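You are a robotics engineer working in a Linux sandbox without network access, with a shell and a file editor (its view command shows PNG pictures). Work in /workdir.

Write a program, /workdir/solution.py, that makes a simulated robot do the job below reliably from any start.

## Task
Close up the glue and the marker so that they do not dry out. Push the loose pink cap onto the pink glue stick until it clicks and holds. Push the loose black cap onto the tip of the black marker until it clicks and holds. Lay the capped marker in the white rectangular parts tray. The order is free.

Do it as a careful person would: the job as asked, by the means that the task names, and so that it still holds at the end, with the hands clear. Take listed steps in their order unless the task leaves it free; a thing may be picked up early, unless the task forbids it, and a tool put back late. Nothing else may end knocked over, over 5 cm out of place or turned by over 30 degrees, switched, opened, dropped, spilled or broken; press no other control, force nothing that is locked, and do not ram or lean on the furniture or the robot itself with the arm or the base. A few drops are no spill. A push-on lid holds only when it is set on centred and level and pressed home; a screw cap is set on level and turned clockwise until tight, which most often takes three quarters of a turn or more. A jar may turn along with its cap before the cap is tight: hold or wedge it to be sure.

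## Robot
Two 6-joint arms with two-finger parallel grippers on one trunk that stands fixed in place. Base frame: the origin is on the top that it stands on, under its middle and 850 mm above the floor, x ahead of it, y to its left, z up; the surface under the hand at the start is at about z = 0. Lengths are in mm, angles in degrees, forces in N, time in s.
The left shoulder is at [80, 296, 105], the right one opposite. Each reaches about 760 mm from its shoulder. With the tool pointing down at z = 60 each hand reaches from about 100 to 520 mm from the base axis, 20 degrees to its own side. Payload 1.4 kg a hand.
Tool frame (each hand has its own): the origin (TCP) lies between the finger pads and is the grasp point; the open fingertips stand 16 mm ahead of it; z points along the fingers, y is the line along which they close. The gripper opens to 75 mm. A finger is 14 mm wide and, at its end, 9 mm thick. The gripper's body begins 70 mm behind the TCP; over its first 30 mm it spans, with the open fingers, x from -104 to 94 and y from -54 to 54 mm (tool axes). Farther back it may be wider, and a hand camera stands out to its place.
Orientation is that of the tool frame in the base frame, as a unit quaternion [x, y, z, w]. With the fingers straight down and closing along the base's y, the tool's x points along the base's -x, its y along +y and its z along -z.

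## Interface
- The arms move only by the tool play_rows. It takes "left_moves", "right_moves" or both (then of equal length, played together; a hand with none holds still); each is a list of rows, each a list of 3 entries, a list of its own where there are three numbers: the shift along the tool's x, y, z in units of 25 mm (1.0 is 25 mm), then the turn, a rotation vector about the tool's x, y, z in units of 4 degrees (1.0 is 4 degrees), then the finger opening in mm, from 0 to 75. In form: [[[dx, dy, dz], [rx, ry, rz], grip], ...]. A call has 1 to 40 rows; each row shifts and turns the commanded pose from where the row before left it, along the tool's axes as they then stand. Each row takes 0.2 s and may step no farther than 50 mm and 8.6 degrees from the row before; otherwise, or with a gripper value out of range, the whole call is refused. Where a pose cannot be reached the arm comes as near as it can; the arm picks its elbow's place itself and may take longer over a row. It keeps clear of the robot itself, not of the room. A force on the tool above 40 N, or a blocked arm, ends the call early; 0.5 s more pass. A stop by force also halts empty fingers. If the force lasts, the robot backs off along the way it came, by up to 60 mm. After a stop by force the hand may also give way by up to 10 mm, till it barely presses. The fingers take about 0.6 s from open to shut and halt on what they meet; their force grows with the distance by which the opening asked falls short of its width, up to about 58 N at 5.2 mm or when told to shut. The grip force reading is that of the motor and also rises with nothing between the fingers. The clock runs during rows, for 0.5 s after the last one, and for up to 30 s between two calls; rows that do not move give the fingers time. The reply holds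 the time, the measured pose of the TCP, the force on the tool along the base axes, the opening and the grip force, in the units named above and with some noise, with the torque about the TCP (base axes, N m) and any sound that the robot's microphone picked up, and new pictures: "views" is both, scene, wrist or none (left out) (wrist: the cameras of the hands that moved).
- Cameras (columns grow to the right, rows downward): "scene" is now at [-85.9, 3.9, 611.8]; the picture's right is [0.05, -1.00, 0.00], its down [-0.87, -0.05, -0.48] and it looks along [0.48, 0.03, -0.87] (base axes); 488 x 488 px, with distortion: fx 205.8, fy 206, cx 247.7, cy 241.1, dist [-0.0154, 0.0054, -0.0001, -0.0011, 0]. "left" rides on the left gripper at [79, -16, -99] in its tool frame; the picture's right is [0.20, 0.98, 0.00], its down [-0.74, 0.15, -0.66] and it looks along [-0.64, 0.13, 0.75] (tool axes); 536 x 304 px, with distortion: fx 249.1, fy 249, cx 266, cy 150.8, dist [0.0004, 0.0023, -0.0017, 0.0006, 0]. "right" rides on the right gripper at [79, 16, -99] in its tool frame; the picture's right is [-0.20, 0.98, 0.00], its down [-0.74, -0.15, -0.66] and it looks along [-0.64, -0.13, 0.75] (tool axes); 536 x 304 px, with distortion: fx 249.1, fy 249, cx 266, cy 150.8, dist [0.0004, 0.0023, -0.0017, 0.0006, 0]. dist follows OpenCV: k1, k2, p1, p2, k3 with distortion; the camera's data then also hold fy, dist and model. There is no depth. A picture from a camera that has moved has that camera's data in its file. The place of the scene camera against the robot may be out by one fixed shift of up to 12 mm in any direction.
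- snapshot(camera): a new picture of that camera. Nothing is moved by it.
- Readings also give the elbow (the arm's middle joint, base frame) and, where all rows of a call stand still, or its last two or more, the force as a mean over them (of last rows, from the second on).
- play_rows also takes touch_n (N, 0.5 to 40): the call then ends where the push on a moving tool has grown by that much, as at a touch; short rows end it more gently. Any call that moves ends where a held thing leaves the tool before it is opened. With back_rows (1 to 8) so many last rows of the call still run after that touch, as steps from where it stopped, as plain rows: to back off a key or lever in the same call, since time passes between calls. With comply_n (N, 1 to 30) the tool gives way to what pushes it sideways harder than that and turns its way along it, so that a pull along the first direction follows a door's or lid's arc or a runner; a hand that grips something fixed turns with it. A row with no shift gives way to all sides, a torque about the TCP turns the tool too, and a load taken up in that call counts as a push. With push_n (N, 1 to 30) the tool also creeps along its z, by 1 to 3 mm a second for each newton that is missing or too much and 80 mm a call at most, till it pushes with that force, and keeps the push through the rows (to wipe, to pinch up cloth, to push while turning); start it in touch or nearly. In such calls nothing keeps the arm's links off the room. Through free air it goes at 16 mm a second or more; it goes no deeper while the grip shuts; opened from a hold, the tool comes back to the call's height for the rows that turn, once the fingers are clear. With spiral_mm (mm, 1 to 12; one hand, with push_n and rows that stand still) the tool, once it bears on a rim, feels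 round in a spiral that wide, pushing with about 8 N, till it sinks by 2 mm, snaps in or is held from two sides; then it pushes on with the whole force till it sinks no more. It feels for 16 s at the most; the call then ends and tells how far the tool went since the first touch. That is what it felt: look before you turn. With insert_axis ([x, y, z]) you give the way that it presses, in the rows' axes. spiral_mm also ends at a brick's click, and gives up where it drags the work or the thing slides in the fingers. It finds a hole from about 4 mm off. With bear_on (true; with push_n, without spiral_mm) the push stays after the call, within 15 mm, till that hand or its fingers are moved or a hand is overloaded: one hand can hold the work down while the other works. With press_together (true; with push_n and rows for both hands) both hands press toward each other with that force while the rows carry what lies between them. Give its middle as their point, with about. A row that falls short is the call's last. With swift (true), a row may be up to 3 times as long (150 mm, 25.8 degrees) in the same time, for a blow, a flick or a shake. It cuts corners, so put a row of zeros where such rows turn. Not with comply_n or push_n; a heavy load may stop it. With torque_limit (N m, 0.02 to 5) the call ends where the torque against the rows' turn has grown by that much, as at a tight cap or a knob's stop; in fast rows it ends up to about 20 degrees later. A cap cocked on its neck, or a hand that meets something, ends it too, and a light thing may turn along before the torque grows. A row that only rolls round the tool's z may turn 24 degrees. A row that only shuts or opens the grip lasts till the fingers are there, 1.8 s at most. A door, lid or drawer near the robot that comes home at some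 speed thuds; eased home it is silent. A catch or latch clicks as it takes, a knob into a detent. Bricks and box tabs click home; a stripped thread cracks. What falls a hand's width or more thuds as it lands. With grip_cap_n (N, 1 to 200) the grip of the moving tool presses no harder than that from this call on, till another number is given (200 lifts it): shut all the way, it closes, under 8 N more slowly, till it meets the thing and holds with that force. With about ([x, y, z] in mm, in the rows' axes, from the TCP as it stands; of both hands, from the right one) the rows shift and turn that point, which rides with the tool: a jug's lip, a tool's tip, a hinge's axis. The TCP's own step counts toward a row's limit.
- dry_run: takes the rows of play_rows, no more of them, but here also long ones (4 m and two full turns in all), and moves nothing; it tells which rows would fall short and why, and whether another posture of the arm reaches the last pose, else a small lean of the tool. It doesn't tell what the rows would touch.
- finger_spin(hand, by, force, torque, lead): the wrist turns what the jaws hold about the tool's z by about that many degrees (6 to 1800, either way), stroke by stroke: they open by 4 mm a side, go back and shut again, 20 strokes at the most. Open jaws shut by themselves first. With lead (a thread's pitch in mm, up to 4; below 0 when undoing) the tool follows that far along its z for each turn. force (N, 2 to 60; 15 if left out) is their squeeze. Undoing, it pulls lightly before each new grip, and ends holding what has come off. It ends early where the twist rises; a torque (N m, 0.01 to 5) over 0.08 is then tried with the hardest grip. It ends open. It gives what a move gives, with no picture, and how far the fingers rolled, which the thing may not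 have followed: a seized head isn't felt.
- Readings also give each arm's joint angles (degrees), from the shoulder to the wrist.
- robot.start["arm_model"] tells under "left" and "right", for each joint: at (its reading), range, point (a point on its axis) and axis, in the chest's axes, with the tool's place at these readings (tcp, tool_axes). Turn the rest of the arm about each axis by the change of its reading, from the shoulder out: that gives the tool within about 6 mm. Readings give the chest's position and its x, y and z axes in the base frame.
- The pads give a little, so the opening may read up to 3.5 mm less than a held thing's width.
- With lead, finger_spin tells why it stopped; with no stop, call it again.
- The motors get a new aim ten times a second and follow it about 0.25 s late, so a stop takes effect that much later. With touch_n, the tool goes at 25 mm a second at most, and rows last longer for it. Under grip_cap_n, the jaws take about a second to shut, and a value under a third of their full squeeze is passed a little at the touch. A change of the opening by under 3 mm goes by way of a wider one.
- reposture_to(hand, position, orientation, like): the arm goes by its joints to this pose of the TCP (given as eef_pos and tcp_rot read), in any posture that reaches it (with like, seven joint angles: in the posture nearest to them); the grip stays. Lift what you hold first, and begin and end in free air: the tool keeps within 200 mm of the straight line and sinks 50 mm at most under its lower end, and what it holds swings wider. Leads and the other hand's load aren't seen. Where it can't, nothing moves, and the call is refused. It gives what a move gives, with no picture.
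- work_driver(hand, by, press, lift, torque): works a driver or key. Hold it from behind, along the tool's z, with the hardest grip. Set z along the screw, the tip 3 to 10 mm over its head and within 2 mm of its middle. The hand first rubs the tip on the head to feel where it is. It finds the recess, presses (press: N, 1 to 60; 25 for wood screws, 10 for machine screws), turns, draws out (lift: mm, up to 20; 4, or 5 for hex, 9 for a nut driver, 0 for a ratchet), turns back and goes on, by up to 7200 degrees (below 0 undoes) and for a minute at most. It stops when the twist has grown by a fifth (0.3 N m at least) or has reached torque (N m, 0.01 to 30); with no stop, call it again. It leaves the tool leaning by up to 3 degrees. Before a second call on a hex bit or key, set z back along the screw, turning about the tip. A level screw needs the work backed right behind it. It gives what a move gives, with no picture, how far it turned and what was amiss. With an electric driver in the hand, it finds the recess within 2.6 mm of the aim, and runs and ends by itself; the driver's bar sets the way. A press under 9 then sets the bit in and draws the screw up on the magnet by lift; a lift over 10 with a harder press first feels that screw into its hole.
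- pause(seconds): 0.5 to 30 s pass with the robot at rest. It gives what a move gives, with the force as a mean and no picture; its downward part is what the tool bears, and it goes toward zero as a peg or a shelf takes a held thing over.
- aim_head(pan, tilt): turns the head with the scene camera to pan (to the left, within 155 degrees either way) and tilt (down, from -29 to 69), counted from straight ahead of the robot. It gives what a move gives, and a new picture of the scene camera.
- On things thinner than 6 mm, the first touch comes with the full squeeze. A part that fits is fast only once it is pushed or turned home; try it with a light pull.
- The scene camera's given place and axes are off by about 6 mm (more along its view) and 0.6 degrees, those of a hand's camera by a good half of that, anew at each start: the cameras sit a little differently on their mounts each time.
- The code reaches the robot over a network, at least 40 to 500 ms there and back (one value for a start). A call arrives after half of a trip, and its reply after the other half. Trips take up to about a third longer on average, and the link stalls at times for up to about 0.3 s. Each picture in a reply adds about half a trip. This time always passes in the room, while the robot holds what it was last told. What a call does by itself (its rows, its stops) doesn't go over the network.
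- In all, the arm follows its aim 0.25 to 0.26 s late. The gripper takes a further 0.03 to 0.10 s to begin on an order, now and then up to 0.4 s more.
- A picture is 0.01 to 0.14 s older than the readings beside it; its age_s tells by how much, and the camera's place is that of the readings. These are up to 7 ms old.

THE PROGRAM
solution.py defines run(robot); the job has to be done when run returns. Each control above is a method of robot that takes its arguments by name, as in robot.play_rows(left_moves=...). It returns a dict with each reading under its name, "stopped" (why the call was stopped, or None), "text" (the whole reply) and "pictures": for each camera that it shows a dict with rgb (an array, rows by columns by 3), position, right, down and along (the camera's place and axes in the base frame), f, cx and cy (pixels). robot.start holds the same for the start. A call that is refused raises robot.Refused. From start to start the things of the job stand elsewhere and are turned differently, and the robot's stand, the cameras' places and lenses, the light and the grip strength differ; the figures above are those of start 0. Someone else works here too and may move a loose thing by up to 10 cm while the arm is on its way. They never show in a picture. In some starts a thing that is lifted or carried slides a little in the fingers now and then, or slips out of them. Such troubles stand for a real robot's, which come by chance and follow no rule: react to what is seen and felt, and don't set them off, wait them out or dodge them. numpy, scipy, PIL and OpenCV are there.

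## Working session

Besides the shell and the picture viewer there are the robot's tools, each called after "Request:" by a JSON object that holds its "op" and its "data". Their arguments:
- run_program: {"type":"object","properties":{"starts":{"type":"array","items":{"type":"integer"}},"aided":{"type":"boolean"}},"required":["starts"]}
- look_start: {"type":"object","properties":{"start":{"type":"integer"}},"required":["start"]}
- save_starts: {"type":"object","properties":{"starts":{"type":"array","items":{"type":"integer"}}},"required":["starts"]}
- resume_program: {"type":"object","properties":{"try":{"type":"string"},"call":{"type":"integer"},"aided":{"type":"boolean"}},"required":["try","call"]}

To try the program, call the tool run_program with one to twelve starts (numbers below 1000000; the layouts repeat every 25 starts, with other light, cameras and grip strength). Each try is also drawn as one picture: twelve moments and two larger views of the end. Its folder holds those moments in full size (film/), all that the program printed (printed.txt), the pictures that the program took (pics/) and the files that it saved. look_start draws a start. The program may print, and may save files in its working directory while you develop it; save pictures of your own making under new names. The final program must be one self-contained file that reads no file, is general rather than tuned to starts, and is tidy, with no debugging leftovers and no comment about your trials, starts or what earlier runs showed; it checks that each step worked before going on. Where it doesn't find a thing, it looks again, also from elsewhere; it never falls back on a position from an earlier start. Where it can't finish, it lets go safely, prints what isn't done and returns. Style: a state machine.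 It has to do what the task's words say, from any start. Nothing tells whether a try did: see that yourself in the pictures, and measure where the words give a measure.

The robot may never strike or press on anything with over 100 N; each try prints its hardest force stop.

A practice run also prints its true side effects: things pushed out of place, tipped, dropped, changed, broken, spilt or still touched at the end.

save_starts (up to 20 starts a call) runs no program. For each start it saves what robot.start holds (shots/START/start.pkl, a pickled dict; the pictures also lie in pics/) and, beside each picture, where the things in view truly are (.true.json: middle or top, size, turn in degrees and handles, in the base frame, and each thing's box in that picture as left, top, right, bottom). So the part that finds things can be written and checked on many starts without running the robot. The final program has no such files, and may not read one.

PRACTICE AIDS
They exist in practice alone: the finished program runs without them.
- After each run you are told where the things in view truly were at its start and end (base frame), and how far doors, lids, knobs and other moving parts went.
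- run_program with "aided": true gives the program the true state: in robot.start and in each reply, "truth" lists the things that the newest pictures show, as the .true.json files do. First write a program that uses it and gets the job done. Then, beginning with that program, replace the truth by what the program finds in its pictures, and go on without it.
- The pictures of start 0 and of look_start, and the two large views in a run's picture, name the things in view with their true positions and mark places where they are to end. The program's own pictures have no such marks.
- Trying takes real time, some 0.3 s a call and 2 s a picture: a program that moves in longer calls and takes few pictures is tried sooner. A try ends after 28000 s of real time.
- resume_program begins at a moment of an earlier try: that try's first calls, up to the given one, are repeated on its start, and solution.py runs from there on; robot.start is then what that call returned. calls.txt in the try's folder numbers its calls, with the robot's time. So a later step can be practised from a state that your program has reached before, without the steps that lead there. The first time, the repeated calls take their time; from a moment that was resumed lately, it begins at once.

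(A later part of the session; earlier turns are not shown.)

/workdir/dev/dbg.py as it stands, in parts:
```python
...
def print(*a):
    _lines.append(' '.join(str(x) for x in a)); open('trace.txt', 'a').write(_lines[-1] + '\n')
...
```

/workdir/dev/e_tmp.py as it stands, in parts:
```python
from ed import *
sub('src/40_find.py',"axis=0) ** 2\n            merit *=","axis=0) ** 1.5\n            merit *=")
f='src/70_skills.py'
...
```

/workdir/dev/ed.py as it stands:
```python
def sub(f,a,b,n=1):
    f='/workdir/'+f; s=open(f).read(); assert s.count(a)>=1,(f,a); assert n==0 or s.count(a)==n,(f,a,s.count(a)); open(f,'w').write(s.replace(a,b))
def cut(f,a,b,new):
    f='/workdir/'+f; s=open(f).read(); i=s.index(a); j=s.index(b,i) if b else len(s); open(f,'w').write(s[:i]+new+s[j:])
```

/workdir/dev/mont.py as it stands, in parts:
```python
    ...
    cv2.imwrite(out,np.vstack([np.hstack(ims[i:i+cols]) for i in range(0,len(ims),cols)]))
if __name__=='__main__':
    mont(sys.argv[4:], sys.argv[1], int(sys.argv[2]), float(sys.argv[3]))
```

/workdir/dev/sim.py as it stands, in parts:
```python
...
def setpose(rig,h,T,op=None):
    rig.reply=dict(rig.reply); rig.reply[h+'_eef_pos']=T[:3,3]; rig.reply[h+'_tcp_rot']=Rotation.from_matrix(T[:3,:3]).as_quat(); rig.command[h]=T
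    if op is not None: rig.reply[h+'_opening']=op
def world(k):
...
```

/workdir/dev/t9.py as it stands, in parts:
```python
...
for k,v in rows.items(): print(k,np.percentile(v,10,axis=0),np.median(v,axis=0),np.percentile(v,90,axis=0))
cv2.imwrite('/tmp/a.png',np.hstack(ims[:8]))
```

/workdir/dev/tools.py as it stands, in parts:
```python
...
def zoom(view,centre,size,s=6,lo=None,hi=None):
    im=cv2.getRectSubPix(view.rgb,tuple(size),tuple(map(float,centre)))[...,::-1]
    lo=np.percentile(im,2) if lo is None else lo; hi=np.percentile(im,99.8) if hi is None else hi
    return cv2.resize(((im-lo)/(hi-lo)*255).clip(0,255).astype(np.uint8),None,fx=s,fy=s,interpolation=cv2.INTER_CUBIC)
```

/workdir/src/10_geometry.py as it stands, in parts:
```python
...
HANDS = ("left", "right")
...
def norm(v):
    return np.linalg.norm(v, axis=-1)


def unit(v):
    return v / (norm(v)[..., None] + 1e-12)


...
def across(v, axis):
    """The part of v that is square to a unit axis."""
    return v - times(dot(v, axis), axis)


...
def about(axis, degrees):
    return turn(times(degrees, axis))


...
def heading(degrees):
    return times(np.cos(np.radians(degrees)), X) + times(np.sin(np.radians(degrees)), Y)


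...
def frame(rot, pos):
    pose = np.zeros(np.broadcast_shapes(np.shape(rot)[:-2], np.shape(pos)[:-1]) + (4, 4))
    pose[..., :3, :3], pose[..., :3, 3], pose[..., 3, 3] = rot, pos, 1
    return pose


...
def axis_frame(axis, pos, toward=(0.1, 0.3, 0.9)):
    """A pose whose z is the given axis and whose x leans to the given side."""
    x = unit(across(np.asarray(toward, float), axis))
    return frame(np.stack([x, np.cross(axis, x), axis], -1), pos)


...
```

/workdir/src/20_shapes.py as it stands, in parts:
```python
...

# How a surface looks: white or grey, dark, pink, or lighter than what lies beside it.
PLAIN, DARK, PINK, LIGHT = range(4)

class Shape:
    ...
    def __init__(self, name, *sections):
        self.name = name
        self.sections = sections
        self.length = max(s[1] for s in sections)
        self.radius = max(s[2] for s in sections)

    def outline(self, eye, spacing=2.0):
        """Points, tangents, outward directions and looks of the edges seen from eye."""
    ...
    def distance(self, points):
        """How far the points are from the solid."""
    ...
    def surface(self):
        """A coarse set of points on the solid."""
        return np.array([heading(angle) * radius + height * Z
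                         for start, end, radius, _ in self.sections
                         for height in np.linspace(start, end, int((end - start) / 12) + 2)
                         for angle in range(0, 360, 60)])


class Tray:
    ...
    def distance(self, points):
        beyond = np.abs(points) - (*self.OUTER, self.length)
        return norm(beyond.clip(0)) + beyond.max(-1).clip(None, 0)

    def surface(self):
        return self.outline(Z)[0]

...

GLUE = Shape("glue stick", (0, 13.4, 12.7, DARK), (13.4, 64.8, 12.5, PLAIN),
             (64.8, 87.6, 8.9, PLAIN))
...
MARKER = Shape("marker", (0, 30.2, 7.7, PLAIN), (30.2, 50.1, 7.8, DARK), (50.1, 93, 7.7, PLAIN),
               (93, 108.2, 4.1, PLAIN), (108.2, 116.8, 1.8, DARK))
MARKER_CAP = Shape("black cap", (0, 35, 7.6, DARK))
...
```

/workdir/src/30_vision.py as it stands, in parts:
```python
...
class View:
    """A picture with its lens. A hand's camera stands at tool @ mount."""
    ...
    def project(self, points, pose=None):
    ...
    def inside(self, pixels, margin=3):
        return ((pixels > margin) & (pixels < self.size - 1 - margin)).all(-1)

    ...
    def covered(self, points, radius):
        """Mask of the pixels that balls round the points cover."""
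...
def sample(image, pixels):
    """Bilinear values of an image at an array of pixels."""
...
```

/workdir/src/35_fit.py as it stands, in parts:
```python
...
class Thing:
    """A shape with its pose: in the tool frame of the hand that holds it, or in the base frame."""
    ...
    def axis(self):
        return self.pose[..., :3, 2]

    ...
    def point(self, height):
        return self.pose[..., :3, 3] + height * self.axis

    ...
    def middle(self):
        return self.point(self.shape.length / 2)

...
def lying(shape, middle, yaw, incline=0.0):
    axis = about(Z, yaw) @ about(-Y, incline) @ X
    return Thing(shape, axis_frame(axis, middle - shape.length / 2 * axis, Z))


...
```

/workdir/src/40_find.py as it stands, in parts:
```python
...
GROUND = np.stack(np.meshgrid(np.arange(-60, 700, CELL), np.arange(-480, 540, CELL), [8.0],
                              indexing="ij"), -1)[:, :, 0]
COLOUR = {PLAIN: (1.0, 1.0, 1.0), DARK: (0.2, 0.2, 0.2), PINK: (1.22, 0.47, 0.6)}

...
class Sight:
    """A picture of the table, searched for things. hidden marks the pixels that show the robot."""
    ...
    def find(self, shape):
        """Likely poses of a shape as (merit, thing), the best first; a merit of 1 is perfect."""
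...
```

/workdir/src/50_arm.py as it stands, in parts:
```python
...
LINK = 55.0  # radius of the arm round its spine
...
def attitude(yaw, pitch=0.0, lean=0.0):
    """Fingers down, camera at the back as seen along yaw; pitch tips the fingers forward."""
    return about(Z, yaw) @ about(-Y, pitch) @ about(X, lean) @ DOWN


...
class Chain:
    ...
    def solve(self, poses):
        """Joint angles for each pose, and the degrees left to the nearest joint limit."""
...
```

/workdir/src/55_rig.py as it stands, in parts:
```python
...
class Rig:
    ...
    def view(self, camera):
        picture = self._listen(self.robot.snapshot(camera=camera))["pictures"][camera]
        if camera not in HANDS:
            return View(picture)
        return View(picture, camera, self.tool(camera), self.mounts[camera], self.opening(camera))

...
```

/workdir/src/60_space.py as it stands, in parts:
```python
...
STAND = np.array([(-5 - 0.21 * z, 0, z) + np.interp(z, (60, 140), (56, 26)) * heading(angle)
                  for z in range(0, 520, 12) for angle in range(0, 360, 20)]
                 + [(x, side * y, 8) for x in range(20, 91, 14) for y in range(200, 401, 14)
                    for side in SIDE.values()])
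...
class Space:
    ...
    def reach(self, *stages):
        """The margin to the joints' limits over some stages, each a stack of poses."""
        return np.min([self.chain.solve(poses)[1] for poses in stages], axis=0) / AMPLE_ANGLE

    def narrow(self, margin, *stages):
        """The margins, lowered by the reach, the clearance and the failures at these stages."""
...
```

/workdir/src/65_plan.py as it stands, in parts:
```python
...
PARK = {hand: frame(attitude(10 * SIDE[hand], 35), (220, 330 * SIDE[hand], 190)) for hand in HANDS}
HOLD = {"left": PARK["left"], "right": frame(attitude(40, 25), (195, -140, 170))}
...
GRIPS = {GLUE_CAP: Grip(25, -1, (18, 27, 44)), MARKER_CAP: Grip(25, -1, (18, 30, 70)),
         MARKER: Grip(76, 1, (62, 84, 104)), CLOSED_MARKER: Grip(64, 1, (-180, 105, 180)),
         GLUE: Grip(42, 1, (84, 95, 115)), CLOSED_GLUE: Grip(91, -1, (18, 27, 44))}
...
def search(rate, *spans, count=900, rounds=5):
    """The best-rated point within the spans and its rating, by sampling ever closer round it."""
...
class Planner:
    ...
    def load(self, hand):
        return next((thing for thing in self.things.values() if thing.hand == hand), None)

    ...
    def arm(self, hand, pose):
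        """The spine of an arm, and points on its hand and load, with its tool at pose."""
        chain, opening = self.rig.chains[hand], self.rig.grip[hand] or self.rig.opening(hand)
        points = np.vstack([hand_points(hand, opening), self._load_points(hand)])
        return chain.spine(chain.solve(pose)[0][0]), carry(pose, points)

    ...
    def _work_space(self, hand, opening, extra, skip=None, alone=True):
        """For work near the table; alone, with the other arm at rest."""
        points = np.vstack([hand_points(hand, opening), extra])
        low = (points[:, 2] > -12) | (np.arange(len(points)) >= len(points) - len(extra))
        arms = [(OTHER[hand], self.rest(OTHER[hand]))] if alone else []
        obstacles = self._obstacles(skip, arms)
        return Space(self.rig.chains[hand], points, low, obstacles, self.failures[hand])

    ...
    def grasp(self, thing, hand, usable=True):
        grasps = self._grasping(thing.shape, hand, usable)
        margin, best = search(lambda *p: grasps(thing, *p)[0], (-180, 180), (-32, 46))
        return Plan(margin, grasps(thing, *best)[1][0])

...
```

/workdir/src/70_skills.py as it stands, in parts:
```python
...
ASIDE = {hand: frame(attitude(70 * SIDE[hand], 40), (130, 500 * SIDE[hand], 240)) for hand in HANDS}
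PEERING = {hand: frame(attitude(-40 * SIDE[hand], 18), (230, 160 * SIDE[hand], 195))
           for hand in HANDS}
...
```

```bash
cd /workdir/dev; cat > t53.py <<'E'
from sim import *
def hold(shape,h,sl,depth):
    g=GRIPS[shape]; end=about(Y,sl)@Z; ax=g.sense*end
    return Thing(shape,axis_frame(ax,depth*Z-g.station*ax,-Z),h)
W=[world(k) for k in (2,3,16,20,17)]
print([w[1][MARKER].middle.round() for w in W])
for w in W: w[1][MARKER]=hold(MARKER,'left',93,11)
for (x,y,z,yaw,p) in [(220,330,190,10,35),(260,380,100,20,5),(250,400,90,30,5),(240,420,90,35,5),(220,440,90,45,5),(280,350,110,10,5),(200,470,90,55,5),(250,400,70,30,5),(250,420,80,0,5),(260,400,80,-20,0),(240,440,80,0,0)]:
    pose=frame(attitude(yaw,p),(x,y,z)); out=[]
    for rig,things,P,S,T in W:
        HOLD['left']=pose
        sp=P._work_space('left',15,things[MARKER].surface(),alone=False)
        m=sp.narrow(np.ones(1)*3,pose[None])[0]; r=sp.reach(pose[None])[0]
        setpose(rig,'left',pose,15)
        g=P.grasp(things[MARKER_CAP],'right')
        out.append('%.1f/%.1f/%.2f'%(m,r,g.margin))
    v=S.view; a,b=P.arm('left',pose); hid=v.covered(a,LINK+15)|v.covered(b,14)
    G=GROUND[(GROUND[...,0]>150)&(GROUND[...,0]<580)&(GROUND[...,1]>-250)&(GROUND[...,1]<320)]
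    print(x,y,z,yaw,p,out,'hidden %.2f'%sample(hid.astype(np.float32),v.project(G)).mean(),rig.chains['left'].solve(pose)[0].round())
E
python t53.py
```

```text
[array([290., 129.,   8.]), array([290.,  79.,   8.]), array([290., 179.,   8.]), array([290.,  79.,   8.]), array([290., 129.,   8.])]
220 330 190 10 35 ['1.4/1.4/1.00', '1.4/1.4/1.00', '1.4/1.4/0.97', '1.4/1.4/1.00', '1.4/1.4/1.00'] hidden 0.00 [[-11. -44. 120.  69.  89.  -1.]]
260 380 100 20 5 ['1.6/1.6/1.00', '1.6/1.6/1.00', '1.6/1.6/0.97', '1.6/1.6/1.00', '1.6/1.6/1.00'] hidden 0.00 [[-22.  -7. 116.  66.  90.  -2.]]
250 400 90 30 5 ['1.8/1.8/1.00', '1.7/1.7/1.00', '1.7/1.7/0.97', '1.7/1.7/1.00', '1.7/1.7/1.00'] hidden 0.00 [[-28.  -7. 119.  64.  90.   2.]]
240 420 90 35 5 ['1.8/1.8/1.00', '1.8/1.8/1.00', '1.8/1.8/0.97', '1.8/1.8/1.00', '1.8/1.8/1.00'] hidden 0.00 [[-34.  -7. 118.  63.  90.   1.]]
220 440 90 45 5 ['1.7/1.7/1.00', '1.7/1.7/1.00', '1.7/1.7/0.97', '1.7/1.7/1.00', '1.7/1.7/1.00'] hidden 0.00 [[-42.  -8. 119.  64.  90.   3.]]
280 350 110 10 5 ['1.4/1.4/1.00', '1.4/1.4/1.00', '1.4/1.4/0.92', '1.4/1.4/1.00', '1.4/1.4/1.00'] hidden 0.00 [[-12.  -5. 112.  68.  90.  -2.]]
200 470 90 55 5 ['1.8/1.8/1.00', '1.8/1.8/1.00', '1.8/1.8/0.97', '1.8/1.8/1.00', '1.8/1.8/1.00'] hidden 0.00 [[-51.  -6. 117.  63.  90.   4.]]
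250 400 70 30 5 ['1.8/2.1/1.00', '1.8/2.1/1.00', '1.8/2.1/0.97', '1.8/2.1/1.00', '1.8/2.1/1.00'] hidden 0.00 [[-28.  -6. 122.  59.  90.   2.]]
250 420 80 0 5 ['1.8/1.9/1.00', '1.8/1.9/1.00', '1.8/1.9/0.97', '1.8/1.9/1.00', '1.8/1.9/1.00'] hidden 0.00 [[-29.  -5. 119.  62.  88. -29.]]
260 400 80 -20 0 ['1.6/1.6/1.00', '1.6/1.6/1.00', '1.6/1.6/0.97', '1.6/1.6/1.00', '1.6/1.6/1.00'] hidden 0.00 [[-19.  -3. 117.  65.  90. -39.]]
240 440 80 0 0 ['1.6/1.6/1.00', '1.6/1.6/1.00', '1.6/1.6/0.97', '1.6/1.6/1.00', '1.6/1.6/1.00'] hidden 0.00 [[-32.  -1. 116.  65.  90. -32.]]
```

```bash
cd /workdir/dev; cat > t54.py <<'E'
from sim import *
rig,things,P,S,T=world(2); v=S.view
xs=np.arange(460,-41,-30); ys=np.arange(520,-481,-30)
G=np.stack(np.meshgrid(xs,ys,[8.],indexing='ij'),-1)[:,:,0]; seen=[]
for poses in (PARK,ASIDE,PEERING):
    hid=v.covered(STAND,18)
    for h in HANDS:
        a,b=P.arm(h,poses[h]); hid|=v.covered(a,LINK+15)|v.covered(b,14)
    px=v.project(G); seen.append(v.inside(px)&(sample(hid.astype(np.float32),px)<.5))
code=seen[0]*1+seen[1]*2+seen[2]*4
print('    ',''.join('%-6d'%y for y in ys[::3]))
for x,row in zip(xs,code): print('%4d'%x,' '.join('.1234567'[c] for c in row))
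E
python t54.py
```

```text
     520   430   340   250   160   70    -20   -110  -200  -290  -380  -470  
 460 2 2 2 3 3 3 3 3 3 3 3 3 3 3 7 7 7 7 7 7 7 7 3 3 3 3 3 3 3 3 3 3 3 2
 430 2 2 2 2 3 3 3 3 3 3 3 3 3 3 7 7 7 7 7 7 7 7 3 3 3 3 3 3 3 3 3 7 2 2
 400 2 2 2 2 3 3 3 3 3 3 3 3 3 7 7 7 7 7 7 7 7 7 7 3 3 3 3 3 3 3 3 6 2 2
 370 2 2 2 2 2 3 3 3 3 3 3 3 3 7 7 7 7 7 7 7 7 7 7 3 3 3 3 3 3 3 3 6 6 2
 340 2 2 2 2 2 2 3 7 7 3 3 3 3 7 7 7 7 7 7 7 7 7 7 3 3 3 3 7 7 7 2 2 2 6
 310 . . 2 2 2 3 3 3 7 7 3 3 3 7 7 7 7 7 7 7 7 7 7 3 3 3 7 7 7 3 3 2 2 6
 280 . . 1 1 3 3 3 3 7 7 7 7 7 7 7 7 7 7 7 7 7 7 7 7 7 7 7 7 3 3 3 3 3 7
 250 . . 4 4 1 1 3 3 7 7 7 7 7 7 7 7 7 7 7 7 7 7 7 7 7 7 7 7 3 3 3 1 4 4
 220 . . 4 4 4 1 1 1 7 7 7 7 7 7 7 7 7 7 7 7 7 7 7 7 7 7 7 7 3 1 1 4 4 4
 190 1 . . . . 4 5 5 5 7 7 7 7 7 7 7 7 7 7 7 7 7 7 7 7 7 7 7 5 5 5 . . .
 160 . . . . . . . . 5 5 7 7 7 7 7 7 7 7 7 7 7 7 7 7 7 7 7 5 1 . . . . .
 130 . . . . . . . . 1 5 5 7 7 7 7 7 7 7 7 7 7 7 7 7 7 7 5 1 . . . . . .
 100 . . . . . . . . . . . . 7 7 7 7 7 7 7 7 7 7 7 7 . . . . . . . . . .
  70 . . . . . . . . . . . . 7 7 7 7 7 7 7 7 7 7 7 7 . . . . . . . . . .
  40 2 2 . . . . . . . . . . 7 7 7 7 . . . . 7 7 7 7 . . . . . . . . . .
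  10 6 6 6 6 . . . . . . . . 7 7 7 . . . . . 7 7 7 7 . . . . . . . 6 6 6
 -20 6 6 6 6 6 6 6 6 7 7 7 7 7 7 7 . . . . . . 7 7 7 7 7 7 7 6 6 6 6 6 .
```

```bash
cd /workdir/dev; cat ../runs/029_start78/pics/112_scene.json | cut -c1-500; cat > t55.py <<'E'
from sim import *
from PIL import Image
rig,things,P,S,T=world(3)
def sight(run,n,poses=PARK):
    f=f'/workdir/runs/{run}/pics/{n}_scene'; d=json.load(open(f+'.json')); d['rgb']=np.array(Image.open(f+'.png').convert('RGB'))
    v=View(d); hid=v.covered(STAND,18)
    for h in HANDS:
        a,b=P.arm(h,poses[h]); hid|=v.covered(a,LINK+15)|v.covered(b,14)
    return Sight(v,hid)
if __name__=='__main__':
  for n in ('009','112','157','204','282'):
    s=sight('029_start78',n)
    print(n,[(round(float(m),2),t.middle.round().tolist(),t.axis.round(1).tolist()) for m,t in s.find(GLUE)[:4]])
E
python t55.py; sed -n 80,160p ../src/30_vision.py; cat bench.py | head -50
```

```text
{"position": [-82.3, -7.4, 615.5], "right": [-0.0949, -0.9955, 0.0], "down": [-0.8462, 0.0806, -0.5267], "along": [0.5243, -0.05, -0.8501], "f": 232.5, "cx": 247.7, "cy": 241.1, "fy": 232.7, "dist": [-0.0154, 0.0054, -0.0001, -0.0011, 0], "model": "radial", "age_s": 0.029}
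009 [(0.68, [273.0, -83.0, 44.0], [0.0, 0.0, 1.0]), (0.39, [273.0, 91.0, 13.0], [0.0, 1.0, 0.0]), (0.37, [536.0, -345.0, 13.0], [-0.7, 0.8, 0.0]), (0.26, [577.0, -350.0, 13.0], [-0.9, 0.4, 0.0])]
112 [(0.43, [274.0, -79.0, 13.0], [1.0, -0.3, 0.0]), (0.4, [248.0, -73.0, 44.0], [0.0, 0.0, 1.0]), (0.37, [536.0, -345.0, 13.0], [-0.7, 0.8, 0.0]), (0.27, [577.0, -350.0, 13.0], [-0.9, 0.4, 0.0])]
157 [(0.39, [270.0, 140.0, 13.0], [-1.0, 0.0, 0.0]), (0.37, [536.0, -345.0, 13.0], [-0.7, 0.8, 0.0]), (0.37, [272.0, 144.0, 13.0], [1.0, 0.1, 0.0]), (0.27, [345.0, 94.0, 13.0], [0.8, -0.5, 0.0])]
204 [(0.47, [236.0, -7.0, 13.0], [0.4, 0.9, 0.0]), (0.45, [286.0, 17.0, 13.0], [1.0, -0.1, 0.0]), (0.36, [536.0, -345.0, 13.0], [-0.7, 0.8, 0.0]), (0.27, [577.0, -350.0, 13.0], [-0.9, 0.4, 0.0])]
282 [(0.42, [470.0, 111.0, 13.0], [0.3, -1.0, 0.0]), (0.36, [536.0, -345.0, 13.0], [-0.7, 0.8, 0.0]), (0.27, [577.0, -351.0, 13.0], [-0.9, 0.4, 0.0]), (0.25, [502.0, 173.0, 13.0], [0.6, 0.8, 0.0])]
def sample(image, pixels):
    """Bilinear values of an image at an array of pixels."""
    flat = np.asarray(pixels, np.float32).reshape(-1, 2)
    padded = np.resize(flat, (len(flat) // 1024 + 1, 1024, 2))
    values = cv2.remap(image, padded, None, cv2.INTER_LINEAR, borderMode=cv2.BORDER_REPLICATE)
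    return values.reshape((-1,) + image.shape[2:])[:len(flat)].reshape(
        pixels.shape[:-1] + image.shape[2:])


def find_edges(view, pixels, normals, looks, reach):
    """Offsets along the normals to the best edge within reach, and its contrast."""
    steps = np.arange(-reach - 3, reach + 3.01, 0.25)
    sideways = np.column_stack([normals[:, 1], -normals[:, 0]])
    line = pixels[:, None] + normals[:, None] * steps[:, None]
    profile = np.zeros(line.shape[:2])
    for look in np.unique(looks):
        for slide in (-1.0, 0.0, 1.0):
            which = looks == look
            profile[which] += sample(view.layers[look],
                                     line[which] + slide * sideways[which, None]) / 3
    rise, steps = profile[:, 8:] - profile[:, :-8], steps[4:-4]
    strength = np.where((looks == PLAIN)[:, None], np.abs(rise), rise)
    peaks = np.zeros(strength.shape, bool)
    peaks[:, 1:-1] = (strength[:, 1:-1] >= strength[:, 2:]) & (strength[:, 1:-1] > strength[:, :-2])
    merit = np.sqrt(np.clip(strength, 0, 0.4)) * np.exp(-0.5 * (steps / reach) ** 2)
    best = np.argmax(merit * (peaks & (np.abs(steps) <= reach)), axis=1)
    rows = np.arange(len(best))
    contrast = strength[rows, best] * (best > 0)
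    rise = rise * np.sign(rise[rows, best])[:, None]
    weight = np.clip(rise - 0.7 * contrast[:, None], 0, None)
    weight *= np.abs(steps - steps[best][:, None]) <= 1.5
    return (weight * steps).sum(1) / (weight.sum(1) + 1e-9), contrast


def match_outline(view, pixels, normals, looks, reach, swing=0.0, zoom=0.0):
    """The outline shifted (px), turned (degrees) and zoomed to where the picture bears it out.

    Also returns about how many of its points lie on an edge there, with their colour inside.
    """
    pad, maps = 2 * reach + 3, {}
    for look in np.unique(looks):
        layer = view.layers[look]
        smooth = np.subtract(*(cv2.GaussianBlur(layer, (0, 0), blur) for blur in (1.2, 4)))
        images = [cv2.Sobel(smooth, cv2.CV_32F, dx, 1 - dx) / 8 for dx in (1, 0)]
        wrong, right = INSIDE[look]
        images.append(((layer - wrong) / (right - wrong)).clip(0, 1))
        maps[look] = [np.pad(image, pad) for image in images]
    middle = pixels.mean(0)
    span = np.linalg.norm(pixels - middle, axis=1).max()
    shifts = np.arange(-reach, reach + 1)
    nearness = 1 - 0.1 * (shifts[:, None] ** 2 + shifts ** 2) / reach ** 2

    def spread(limit, step):
        count = int(limit / step + 0.5)
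        return np.arange(-count, count + 1) * step

    def window(image, pixel):
        u, v = np.round(pixel).astype(int) + pad - reach
        return image[v:v + len(shifts), u:u + len(shifts)]

    best = (pixels, 0.0)
    for angle, growth in itertools.product(spread(swing, np.degrees(2.5 / span)),
                                           spread(zoom, max(0.025, 2.5 / span))):
        rot = turn(Z * angle)[:2, :2]
        moved = (pixels - middle) @ rot.T * (1 + growth) + middle
        near = view.inside(moved, -reach)
        score = np.zeros((len(shifts),) * 2, np.float32)
        for pixel, normal, look in zip(moved[near], normals[near] @ rot.T, looks[near]):
            (nx, ny), (gx, gy) = normal.tolist(), (window(m, pixel) for m in maps[look][:2])
            step = gx * nx + gy * ny
            clean = ((np.abs(step) if look == PLAIN else step) - np.abs(gx * ny - gy * nx)).clip(0)
            score += (clean / (clean + (0.012 if look in (PLAIN, LIGHT) else 0.025))
                      * window(maps[look][2], pixel - 1.5 * normal))
        score *= nearness
        row, column = np.unravel_index(score.argmax(), score.shape)
        if score.max() > best[1]:
            best = (moved + [shifts[column], shifts[row]], score.max())
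    return best


def refine(misfit, x, sigma, weights, tolerance, expected=0.0):
# perturbation benchmark of first looks: python bench.py make RUN n.. | python bench.py
from tools import *
import os
def rel(F,i): # thing in the last view's tool frame
    return carry(inverse(F.tools[F.views[-1].hand]),F.placed[i].middle)
B='/workdir/dev/bench.pkl'; cases=pickle.load(open(B,'rb')) if os.path.exists(B) else {}
def perturbed(d,rng,errs,things,s=1.):
    e={h:errs[h]+s*np.r_[rng.uniform(-17,17,2),rng.uniform(-6,6),rng.uniform(-2.5,2.5,3)]*(1 if len(d['views'])==1 else .6) for h in errs}
    th=[t if t.hand or (t.upright and t.shape is not TRAY) else t.corrected(np.r_[0,0,0,0,0,rng.uniform(-4,4)]) for t in things]
    return Fit(d['views'],th,30 if len(d['views'])==1 else 25,e,d['others'])
if len(sys.argv)>1 and sys.argv[1]=='make':
    run=glob.glob(f'/workdir/runs/{sys.argv[2]}*')[0]
    for n in sys.argv[3:]:
        f=f'{run}/fit{int(n):03d}.pkl'; d=loadfit(f); rng=np.random.default_rng(0); sc=lambda F:sum(F.count.values())
        best=refit(d)
        for i in range(8): best=max(best,perturbed(d,rng,best.errors,best.things,.6),key=sc)
        cases[f]=(best.errors,[t.pose for t in best.things],[rel(best,i) for i in range(len(best.things))]); print(f,best.support,best.errors)
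    pickle.dump(cases,open(B,'wb'))
else:
    tot=0;N=0;t0=time.time()
    for f,(errs,poses,rels) in cases.items():
        d=loadfit(f); rng=np.random.default_rng(1); things=[Thing(t.shape,p,t.hand) for t,p in zip(d['things'],poses)]; o=[]
        for i in range(8):
            F=perturbed(d,rng,errs,things); e=max(norm(rel(F,j)-r) for j,r in enumerate(rels)); o.append(f'{e:4.1f}'); tot+=e<3; N+=1
        print(f[14:17],f[-7:-4],things[0].shape.name[:6].ljust(6),len(d['views']),' '.join(o),flush=True)
    print(tot,'of',N,round(time.time()-t0))
```

```bash
cd /workdir/dev; sed -n 1,48p ../src/30_vision.py; grep -n "found.*glue stick" ../runs/026_start30/trace.txt | cut -c1-260 | head -12; ls ../runs/026_start30/pics | grep scene.png | tr '\n' ' '; grep -n "^def times" -A3 ../src/10_geometry.py
```

```text
# ---------------------------------------------------------------- cameras

# Edges of a finger as (x, distance out from its pad, z) in the tool frame.
FINGER = np.array([[5.42, 0.56, 16.85], [5.42, 2.96, 16.85], [5.97, 7.57, -11.17],
                   [6.66, 22.0, -47.2], [-7.66, 0.56, 18.46], [-59.2, 0.56, -55.0],
                   [7.0, 0.56, -65.0], [7.0, 25.0, -65.0], [-59.2, 12.0, -65.0],
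                   [-7.66, 2.96, 18.46]])
FINGER_EDGES = ((0, 1, 0.5, 0.5, 1), (1, 2, 0.15, 0.9, 10), (2, 3, 0.08, 0.85, 14),
                (4, 0, 0.3, 0.7, 2), (5, 4, 0.45, 0.93, 14))

# For each look, the values of its layer of a picture that are surely not, and well may be, on it.
INSIDE = {PLAIN: (0.22, 0.42), DARK: (0.75, 0.5), PINK: (0.16, -0.05), LIGHT: (-0.35, -0.6)}


def finger_corners(opening, side):
    corners = FINGER.copy()
    corners[:, 1] = side * (opening / 2 + corners[:, 1])
    return corners


class View:
    """A picture with its lens. A hand's camera stands at tool @ mount."""

    def __init__(self, picture, hand=None, tool=None, mount=None, opening=None):
        self.rgb = np.asarray(picture["rgb"], np.float32)
        self.size = np.array(self.rgb.shape[1::-1])
        self.focus = np.array([picture["f"], picture.get("fy", picture["f"])], float)
        self.centre = np.array([picture["cx"], picture["cy"]], float)
        self.dist = np.array(picture.get("dist", np.zeros(5)), float)
        u, _, vt = np.linalg.svd(np.column_stack([picture[k] for k in ("right", "down", "along")]))
        self.pose = frame(u @ vt, picture["position"])
        self.hand, self.tool, self.opening = hand, tool, opening
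        if hand:
            self.mount = inverse(tool) @ self.pose if mount is None else mount
            self.pose = tool @ self.mount
        self.table = self._table_colour()
        self.even = self.rgb / self.table
        grey = self.even.mean(2)
        self.layers = {PLAIN: grey, DARK: grey, LIGHT: -grey,
                       PINK: self.even[..., 1] - 0.7 * self.even[..., 0]}

    def _table_colour(self):
        """The commonest light, nearly grey colour."""
        pixels = self.rgb[::4, ::4].reshape(-1, 3)
        pixels = pixels[np.ptp(pixels, axis=1) < 0.3 * pixels.max(1)]
        level = pixels.mean(1)
        return np.median(pixels[level > 0.7 * np.percentile(level, 90)], axis=0) + 1.0

6:  found scene [('tray', 1.05, [420.0, 105.0, 6.0], [0.0, 0.0, 1.0]), ('pink cap', 0.98, [269.0, -194.0, 18.0], [0.0, 0.0, 1.0]), ('black cap', 0.96, [314.0, 136.0, 18.0], [0.0, 0.0, 1.0]), ('marker', 0.8, [282.0, 72.0, 8.0], [-0.0, 1.0, 0.0]), ('glue stick',
15:  found left [('tray', 1.15, [420.0, 105.0, 6.0], [0.0, 0.0, 1.0]), ('pink cap', 1.09, [269.0, -194.0, 18.0], [0.0, 0.0, 1.0]), ('black cap', 1.07, [314.0, 136.0, 18.0], [0.0, 0.0, 1.0]), ('marker', 0.93, [292.0, 57.0, 8.0], [0.0, 1.0, 0.0]), ('glue stick',
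16:  found right [('tray', 1.15, [420.0, 105.0, 6.0], [0.0, 0.0, 1.0]), ('pink cap', 1.09, [269.0, -194.0, 18.0], [0.0, 0.0, 1.0]), ('black cap', 1.07, [314.0, 136.0, 18.0], [0.0, 0.0, 1.0]), ('marker', 0.93, [292.0, 57.0, 8.0], [0.0, 1.0, 0.0]), ('glue stick'
152:  found left [('pink cap', 1.09, [269.0, -195.0, 18.0], [0.0, 0.0, 1.0]), ('tray', 1.0, [420.0, 105.0, 6.0], [0.0, 0.0, 1.0]), ('capped marker', 0.92, [429.0, 109.0, 8.0], [-1.0, -0.2, -0.0]), ('glue stick', 0.46, [427.0, 89.0, 13.0], [1.0, 0.1, 0.0])]
153:  found right [('pink cap', 1.09, [269.0, -195.0, 18.0], [0.0, 0.0, 1.0]), ('tray', 1.0, [420.0, 105.0, 6.0], [0.0, 0.0, 1.0]), ('capped marker', 0.92, [429.0, 109.0, 8.0], [-1.0, -0.2, -0.0]), ('glue stick', 0.7, [427.0, 89.0, 13.0], [1.0, 0.1, 0.0])]
186:  found left [('pink cap', 1.07, [287.0, 35.0, 18.0], [0.0, 0.0, 1.0]), ('tray', 1.0, [420.0, 105.0, 6.0], [0.0, 0.0, 1.0]), ('capped marker', 0.92, [429.0, 109.0, 8.0], [-1.0, -0.2, -0.0]), ('glue stick', 0.47, [429.0, 89.0, 13.0], [1.0, 0.1, 0.0])]
187:  found right [('pink cap', 1.07, [287.0, 35.0, 18.0], [0.0, 0.0, 1.0]), ('tray', 1.0, [420.0, 105.0, 6.0], [0.0, 0.0, 1.0]), ('capped marker', 0.92, [429.0, 109.0, 8.0], [-1.0, -0.2, -0.0]), ('glue stick', 0.7, [429.0, 89.0, 13.0], [1.0, 0.1, 0.0])]
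232:  found left [('pink cap', 1.08, [283.0, 35.0, 18.0], [0.0, 0.0, 1.0]), ('tray', 1.01, [420.0, 105.0, 6.0], [0.0, 0.0, 1.0]), ('capped marker', 0.92, [429.0, 109.0, 8.0], [-1.0, -0.2, -0.0]), ('glue stick', 0.44, [427.0, 89.0, 13.0], [1.0, 0.1, 0.0])]
233:  found right [('pink cap', 1.08, [283.0, 35.0, 18.0], [0.0, 0.0, 1.0]), ('tray', 1.01, [420.0, 105.0, 6.0], [0.0, 0.0, 1.0]), ('capped marker', 0.92, [429.0, 109.0, 8.0], [-1.0, -0.2, -0.0]), ('glue stick', 0.7, [427.0, 89.0, 13.0], [1.0, 0.1, 0.0])]
280:  found left [('pink cap', 1.07, [284.0, 39.0, 18.0], [0.0, 0.0, 1.0]), ('tray', 1.0, [420.0, 105.0, 6.0], [0.0, 0.0, 1.0]), ('capped marker', 0.92, [429.0, 109.0, 8.0], [-1.0, -0.2, -0.0]), ('glue stick', 0.46, [429.0, 89.0, 13.0], [1.0, 0.1, 0.0])]
281:  found right [('pink cap', 1.07, [284.0, 39.0, 18.0], [0.0, 0.0, 1.0]), ('tray', 1.0, [420.0, 105.0, 6.0], [0.0, 0.0, 1.0]), ('capped marker', 0.92, [429.0, 109.0, 8.0], [-1.0, -0.2, -0.0]), ('glue stick', 0.7, [429.0, 89.0, 13.0], [1.0, 0.1, 0.0])]
328:  found left [('pink cap', 1.09, [284.0, 42.0, 18.0], [0.0, 0.0, 1.0]), ('tray', 1.0, [420.0, 105.0, 6.0], [0.0, 0.0, 1.0]), ('capped marker', 0.93, [429.0, 109.0, 8.0], [-1.0, -0.2, -0.0]), ('glue stick', 0.44, [430.0, 87.0, 13.0], [1.0, 0.2, 0.0])]
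000_scene.png 009_scene.png 016_scene.png 017_scene.png 021_scene.png 026_scene.png 085_scene.png 086_scene.png 089_scene.png 093_scene.png 205_scene.png 206_scene.png 209_scene.png 213_scene.png 250_scene.png 251_scene.png 254_scene.png 257_scene.png 305_scene.png 306_scene.png 309_scene.png 312_scene.png 361_scene.png 362_scene.png 365_scene.png 368_scene.png 418_scene.png 419_scene.png 422_scene.png 425_scene.png 477_scene.png 478_scene.png 481_scene.png 22:def times(numbers, v):
23-    return np.asarray(numbers, float)[..., None] * v
24-
25-
```

```bash
cd /workdir/dev; cat > t56.py <<'E'
from t55 import *
def prof(s,th):
    ray=unit(s.eye-th.middle); front=unit(across(ray,th.axis)); side=np.cross(th.axis,front)
    for h,r in ((3,12.7),(10,12.7),(25,12.5),(50,12.5),(76,8.9)):
        P=[th.point(h)+r*(front*np.cos(a)+side*np.sin(a)) for a in np.radians([-70,-45,0,45,70])]+[th.point(h)+k*(r+6)*side for k in (-1,1)]
        print('  ',h,(sample(s.view.even,s.view.project(np.array(P))).mean(1)/0.99).round(2))
s=sight('029_start78','009'); print('stand'); prof(s,s.find(GLUE)[0][1])
s=sight('029_start78','282'); print('lying'); th=lying(GLUE,np.array([201,-8,12.5]),178); prof(s,th)
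ims=[]
for run,n,t in (('029_start78','282',th),('029_start78','157',lying(GLUE,np.array([345,94,12.5]),-32)),('026_start30','016',lying(GLUE,np.array([330,0,12.5]),-32)),('026_start30','085',lying(GLUE,np.array([330,0,12.5]),-32))):
    s=sight(run,n); c=s.view.project(t.middle); k=6 if '78' in run else 2; w=300//k; im=zoom(s.view,c,(w,w),k,0,255)
    if '78' in run:
      for p in s.view.project(t.surface()): cv2.circle(im,tuple(((p-c+w/2)*k).astype(int).tolist()),1,(0,255,0),-1)
    ims.append(im)
cv2.imwrite('/tmp/a.png',np.hstack(ims))
E
python t56.py
```

```text
stand
   3 [0.64 0.47 0.38 0.52 0.9  1.04 1.05]
   10 [0.72 0.38 0.42 0.44 0.79 1.05 1.07]
   25 [0.77 0.59 0.58 0.61 0.89 1.1  1.07]
   50 [0.81 0.67 0.65 0.65 0.94 1.12 1.11]
   76 [0.83 0.7  0.77 0.77 0.9  1.15 1.13]
lying
   3 [0.98 0.72 0.85 0.75 0.67 1.05 1.07]
   10 [0.8  0.57 0.84 0.62 0.56 1.04 1.02]
   25 [0.83 0.84 1.09 0.89 0.74 0.98 0.93]
   50 [0.88 0.82 1.06 0.9  0.82 0.99 0.91]
   76 [0.8  0.89 1.2  1.06 0.93 0.93 0.89]
```

View /tmp/a.png

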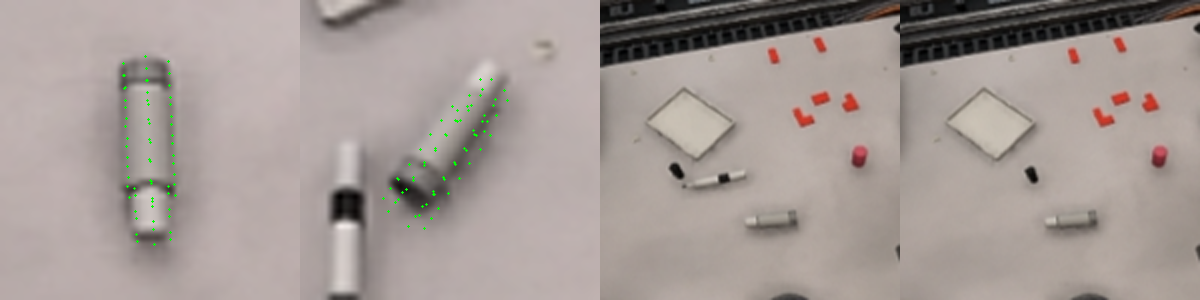

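```bash
cd /workdir/dev; cat > t57.py <<'E'
from t55 import *
import re, os, ast
B='/tmp/sights.pkl'
def cases():
    out=[]
    for d in sorted(glob.glob('/workdir/runs/02[6-9]_start*')):
        run=os.path.basename(d); tr=open(d+'/trace.txt').read(); m=re.search(r'found scene (.*)',tr)
        if m and os.path.exists(d+'/pics/009_scene.png'):
            out.append((run,'009',{n:(np.array(p),np.array(a)) for n,_,p,a in ast.literal_eval(m.group(1)) if n!='tray'}))
    L=lambda p,y:(np.array(p),heading(y))
    out+=[('029_start78','282',{'glue stick':L([201,-8,12.5],178),'capped marker':L([531,146,8],175)}),
          ('029_start78','157',{'glue stick':L([347,99,12.5],-32),'capped marker':L([290,146,8],180)}),
          ('029_start78','204',{'glue stick':L([347,105,12.5],-32),'capped marker':L([236,-25,8],66)}),
          ('029_start78','112',{'glue stick':(np.array([273,-83,44]),Z),'capped marker':L([292,-55,8],197)}),
          ('026_start30','016',{'glue stick':L([200,5,12.5],90),'marker':L([290,60,8],90),'black cap':(np.array([314,136,18]),Z)})]
    return out
if __name__=='__main__':
  names=sys.argv[1:]; R={n:[] for n in names}
  for run,n,tr in cases():
    s=sight(run,n)
    th={k:Thing(SHAPES[k],axis_frame(unit(a),p-SHAPES[k].length/2*unit(a))) for k,(p,a) in tr.items()}
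    for k in names:
        if k not in tr: continue
        f=s.find(SHAPES[k]); ok=lambda t:norm(t.middle-th[k].middle)<22 and t.axis@th[k].axis>.8
        good=max([m for m,t in f if ok(t)],default=-1)
        free=lambda t:not any(o.distance(t.surface()).min()<-1 or o.distance(t.middle)<8 for kk,o in th.items() if kk!=k)
        bad=max([(m+0.15*(t.upright!=('marker' in k)),t.middle.round().tolist(),t.axis.round(1).tolist()) for m,t in f if not ok(t) and free(t)],default=(0,0))
        good+=0.15*(th[k].upright!=('marker' in k))
        if n=='009': R[k].append((good,bad[0]))
        if n!='009' or good-bad[0]<.12: print(run,n,k,'%.2f'%good,'%.2f'%bad[0],*bad[1:])
  for k,r in R.items():
    r=np.array(r); print(k,len(r),'good',np.percentile(r[:,0],[0,10,50]).round(2),'bad',np.percentile(r[:,1],[50,90,100]).round(2),'gap',np.percentile(r[:,0]-r[:,1],[0,10,50]).round(2))
E
time python t57.py "glue stick" marker
```

```text
027_start42 009 marker 0.65 0.57 [267.0, 480.0, 8.0] [0.8, 0.6, 0.0]
028_start44 009 marker 0.60 0.57 [274.0, 509.0, 8.0] [0.8, 0.6, 0.0]
028_start46 009 marker 0.68 0.60 [274.0, 503.0, 8.0] [0.8, 0.6, 0.0]
028_start48 009 marker 0.62 0.58 [255.0, 473.0, 8.0] [-0.8, -0.6, -0.0]
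029_start78 282 glue stick -0.02 0.42 [470.0, 111.0, 13.0] [0.3, -1.0, 0.0]
029_start78 157 glue stick 0.27 0.37 [536.0, -345.0, 13.0] [-0.7, 0.8, 0.0]
029_start78 204 glue stick 0.23 0.36 [536.0, -345.0, 13.0] [-0.7, 0.8, 0.0]
029_start78 112 glue stick 0.05 0.37 [536.0, -345.0, 13.0] [-0.7, 0.8, 0.0]
026_start30 016 glue stick -1.00 0.34 [547.0, -347.0, 13.0] [-0.7, 0.8, 0.0]
026_start30 016 marker 0.79 0.25 [591.0, -390.0, 8.0] [0.8, -0.6, 0.0]
glue stick 38 good [0.58 0.68 0.73] bad [0.38 0.41 0.46] gap [0.23 0.3  0.36]
marker 38 good [0.59 0.61 0.72] bad [0.42 0.57 0.6 ] gap [0.03 0.11 0.28]
real	0m56.515s
user	0m56.547s
sys	0m0.148s
```

```bash
cd /workdir/dev; cat > /tmp/e.py <<'E'
from ed import *
sub('src/20_shapes.py', """# How a surface looks: white or grey, dark, pink, or lighter than what lies beside it.
PLAIN, DARK, PINK, LIGHT = range(4)""", """# How a surface looks: white, dark, pink, grey, or lighter than what lies beside it.
PLAIN, DARK, PINK, GREY, LIGHT = range(5)""")
sub('src/20_shapes.py', '(0, 13.4, 12.7, DARK)', '(0, 13.4, 12.7, GREY)')
sub('src/20_shapes.py', """        self.radius = max(s[2] for s in sections)
""", """        self.radius = max(s[2] for s in sections)
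        self.barrel = max(s[1] for s in sections if s[2] > self.radius - 1)  # where it narrows
""")
sub('src/30_vision.py', """INSIDE = {PLAIN: (0.22, 0.42), DARK: (0.75, 0.5), PINK: (0.16, -0.05), LIGHT: (-0.35, -0.6)}""",
"""INSIDE = {PLAIN: (0.22, 0.42), DARK: (0.75, 0.5), GREY: (0.75, 0.5), PINK: (0.16, -0.05),
          LIGHT: (-0.35, -0.6)}""")
sub('src/30_vision.py', "{PLAIN: grey, DARK: grey, LIGHT: -grey,", "{PLAIN: grey, DARK: grey, GREY: grey, LIGHT: -grey,")
sub('src/40_find.py', "COLOUR = {PLAIN: (1.0, 1.0, 1.0), DARK: (0.2, 0.2, 0.2), PINK: (1.22, 0.47, 0.6)}",
 "COLOUR = {PLAIN: (1.0,) * 3, GREY: (0.62,) * 3, DARK: (0.2,) * 3, PINK: (1.22, 0.47, 0.6)}")
E
PYTHONPATH=. python /tmp/e.py; sed -i 's/L(\[200,5,12.5\],90)/L([215,-30,12.5],90)/' t57.py; python t57.py "glue stick"
python - <<'E'
from t55 import *
s=sight('028_start46','009'); c=s.view.project(np.array([274,503,8.])); im=s.view.rgb.copy(); 
a=zoom(s.view,c+(40,0),(160,120),4,0,255); s.view.rgb[s.hidden>.5]*=(1,.6,.6); b=zoom(s.view,c+(40,0),(160,120),4,0,255); cv2.circle(b,(160,240),5,(0,255,0)); cv2.imwrite('/tmp/a.png',np.hstack([a,b]))
E
```

```text
029_start78 282 glue stick 0.52 0.43 [487.0, 111.0, 13.0] [1.0, 0.1, 0.0]
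029_start78 157 glue stick 0.54 0.49 [463.0, 164.0, 13.0] [0.8, 0.5, 0.0]
029_start78 204 glue stick 0.46 0.49 [463.0, 164.0, 13.0] [0.8, 0.5, 0.0]
029_start78 112 glue stick 0.22 0.47 [463.0, 164.0, 13.0] [0.8, 0.5, 0.0]
026_start30 016 glue stick -1.00 0.46 [199.0, -46.0, 13.0] [1.0, -0.1, 0.0]
glue stick 38 good [0.76 0.84 0.89] bad [0.6  0.65 0.66] gap [0.2  0.23 0.3 ]
```

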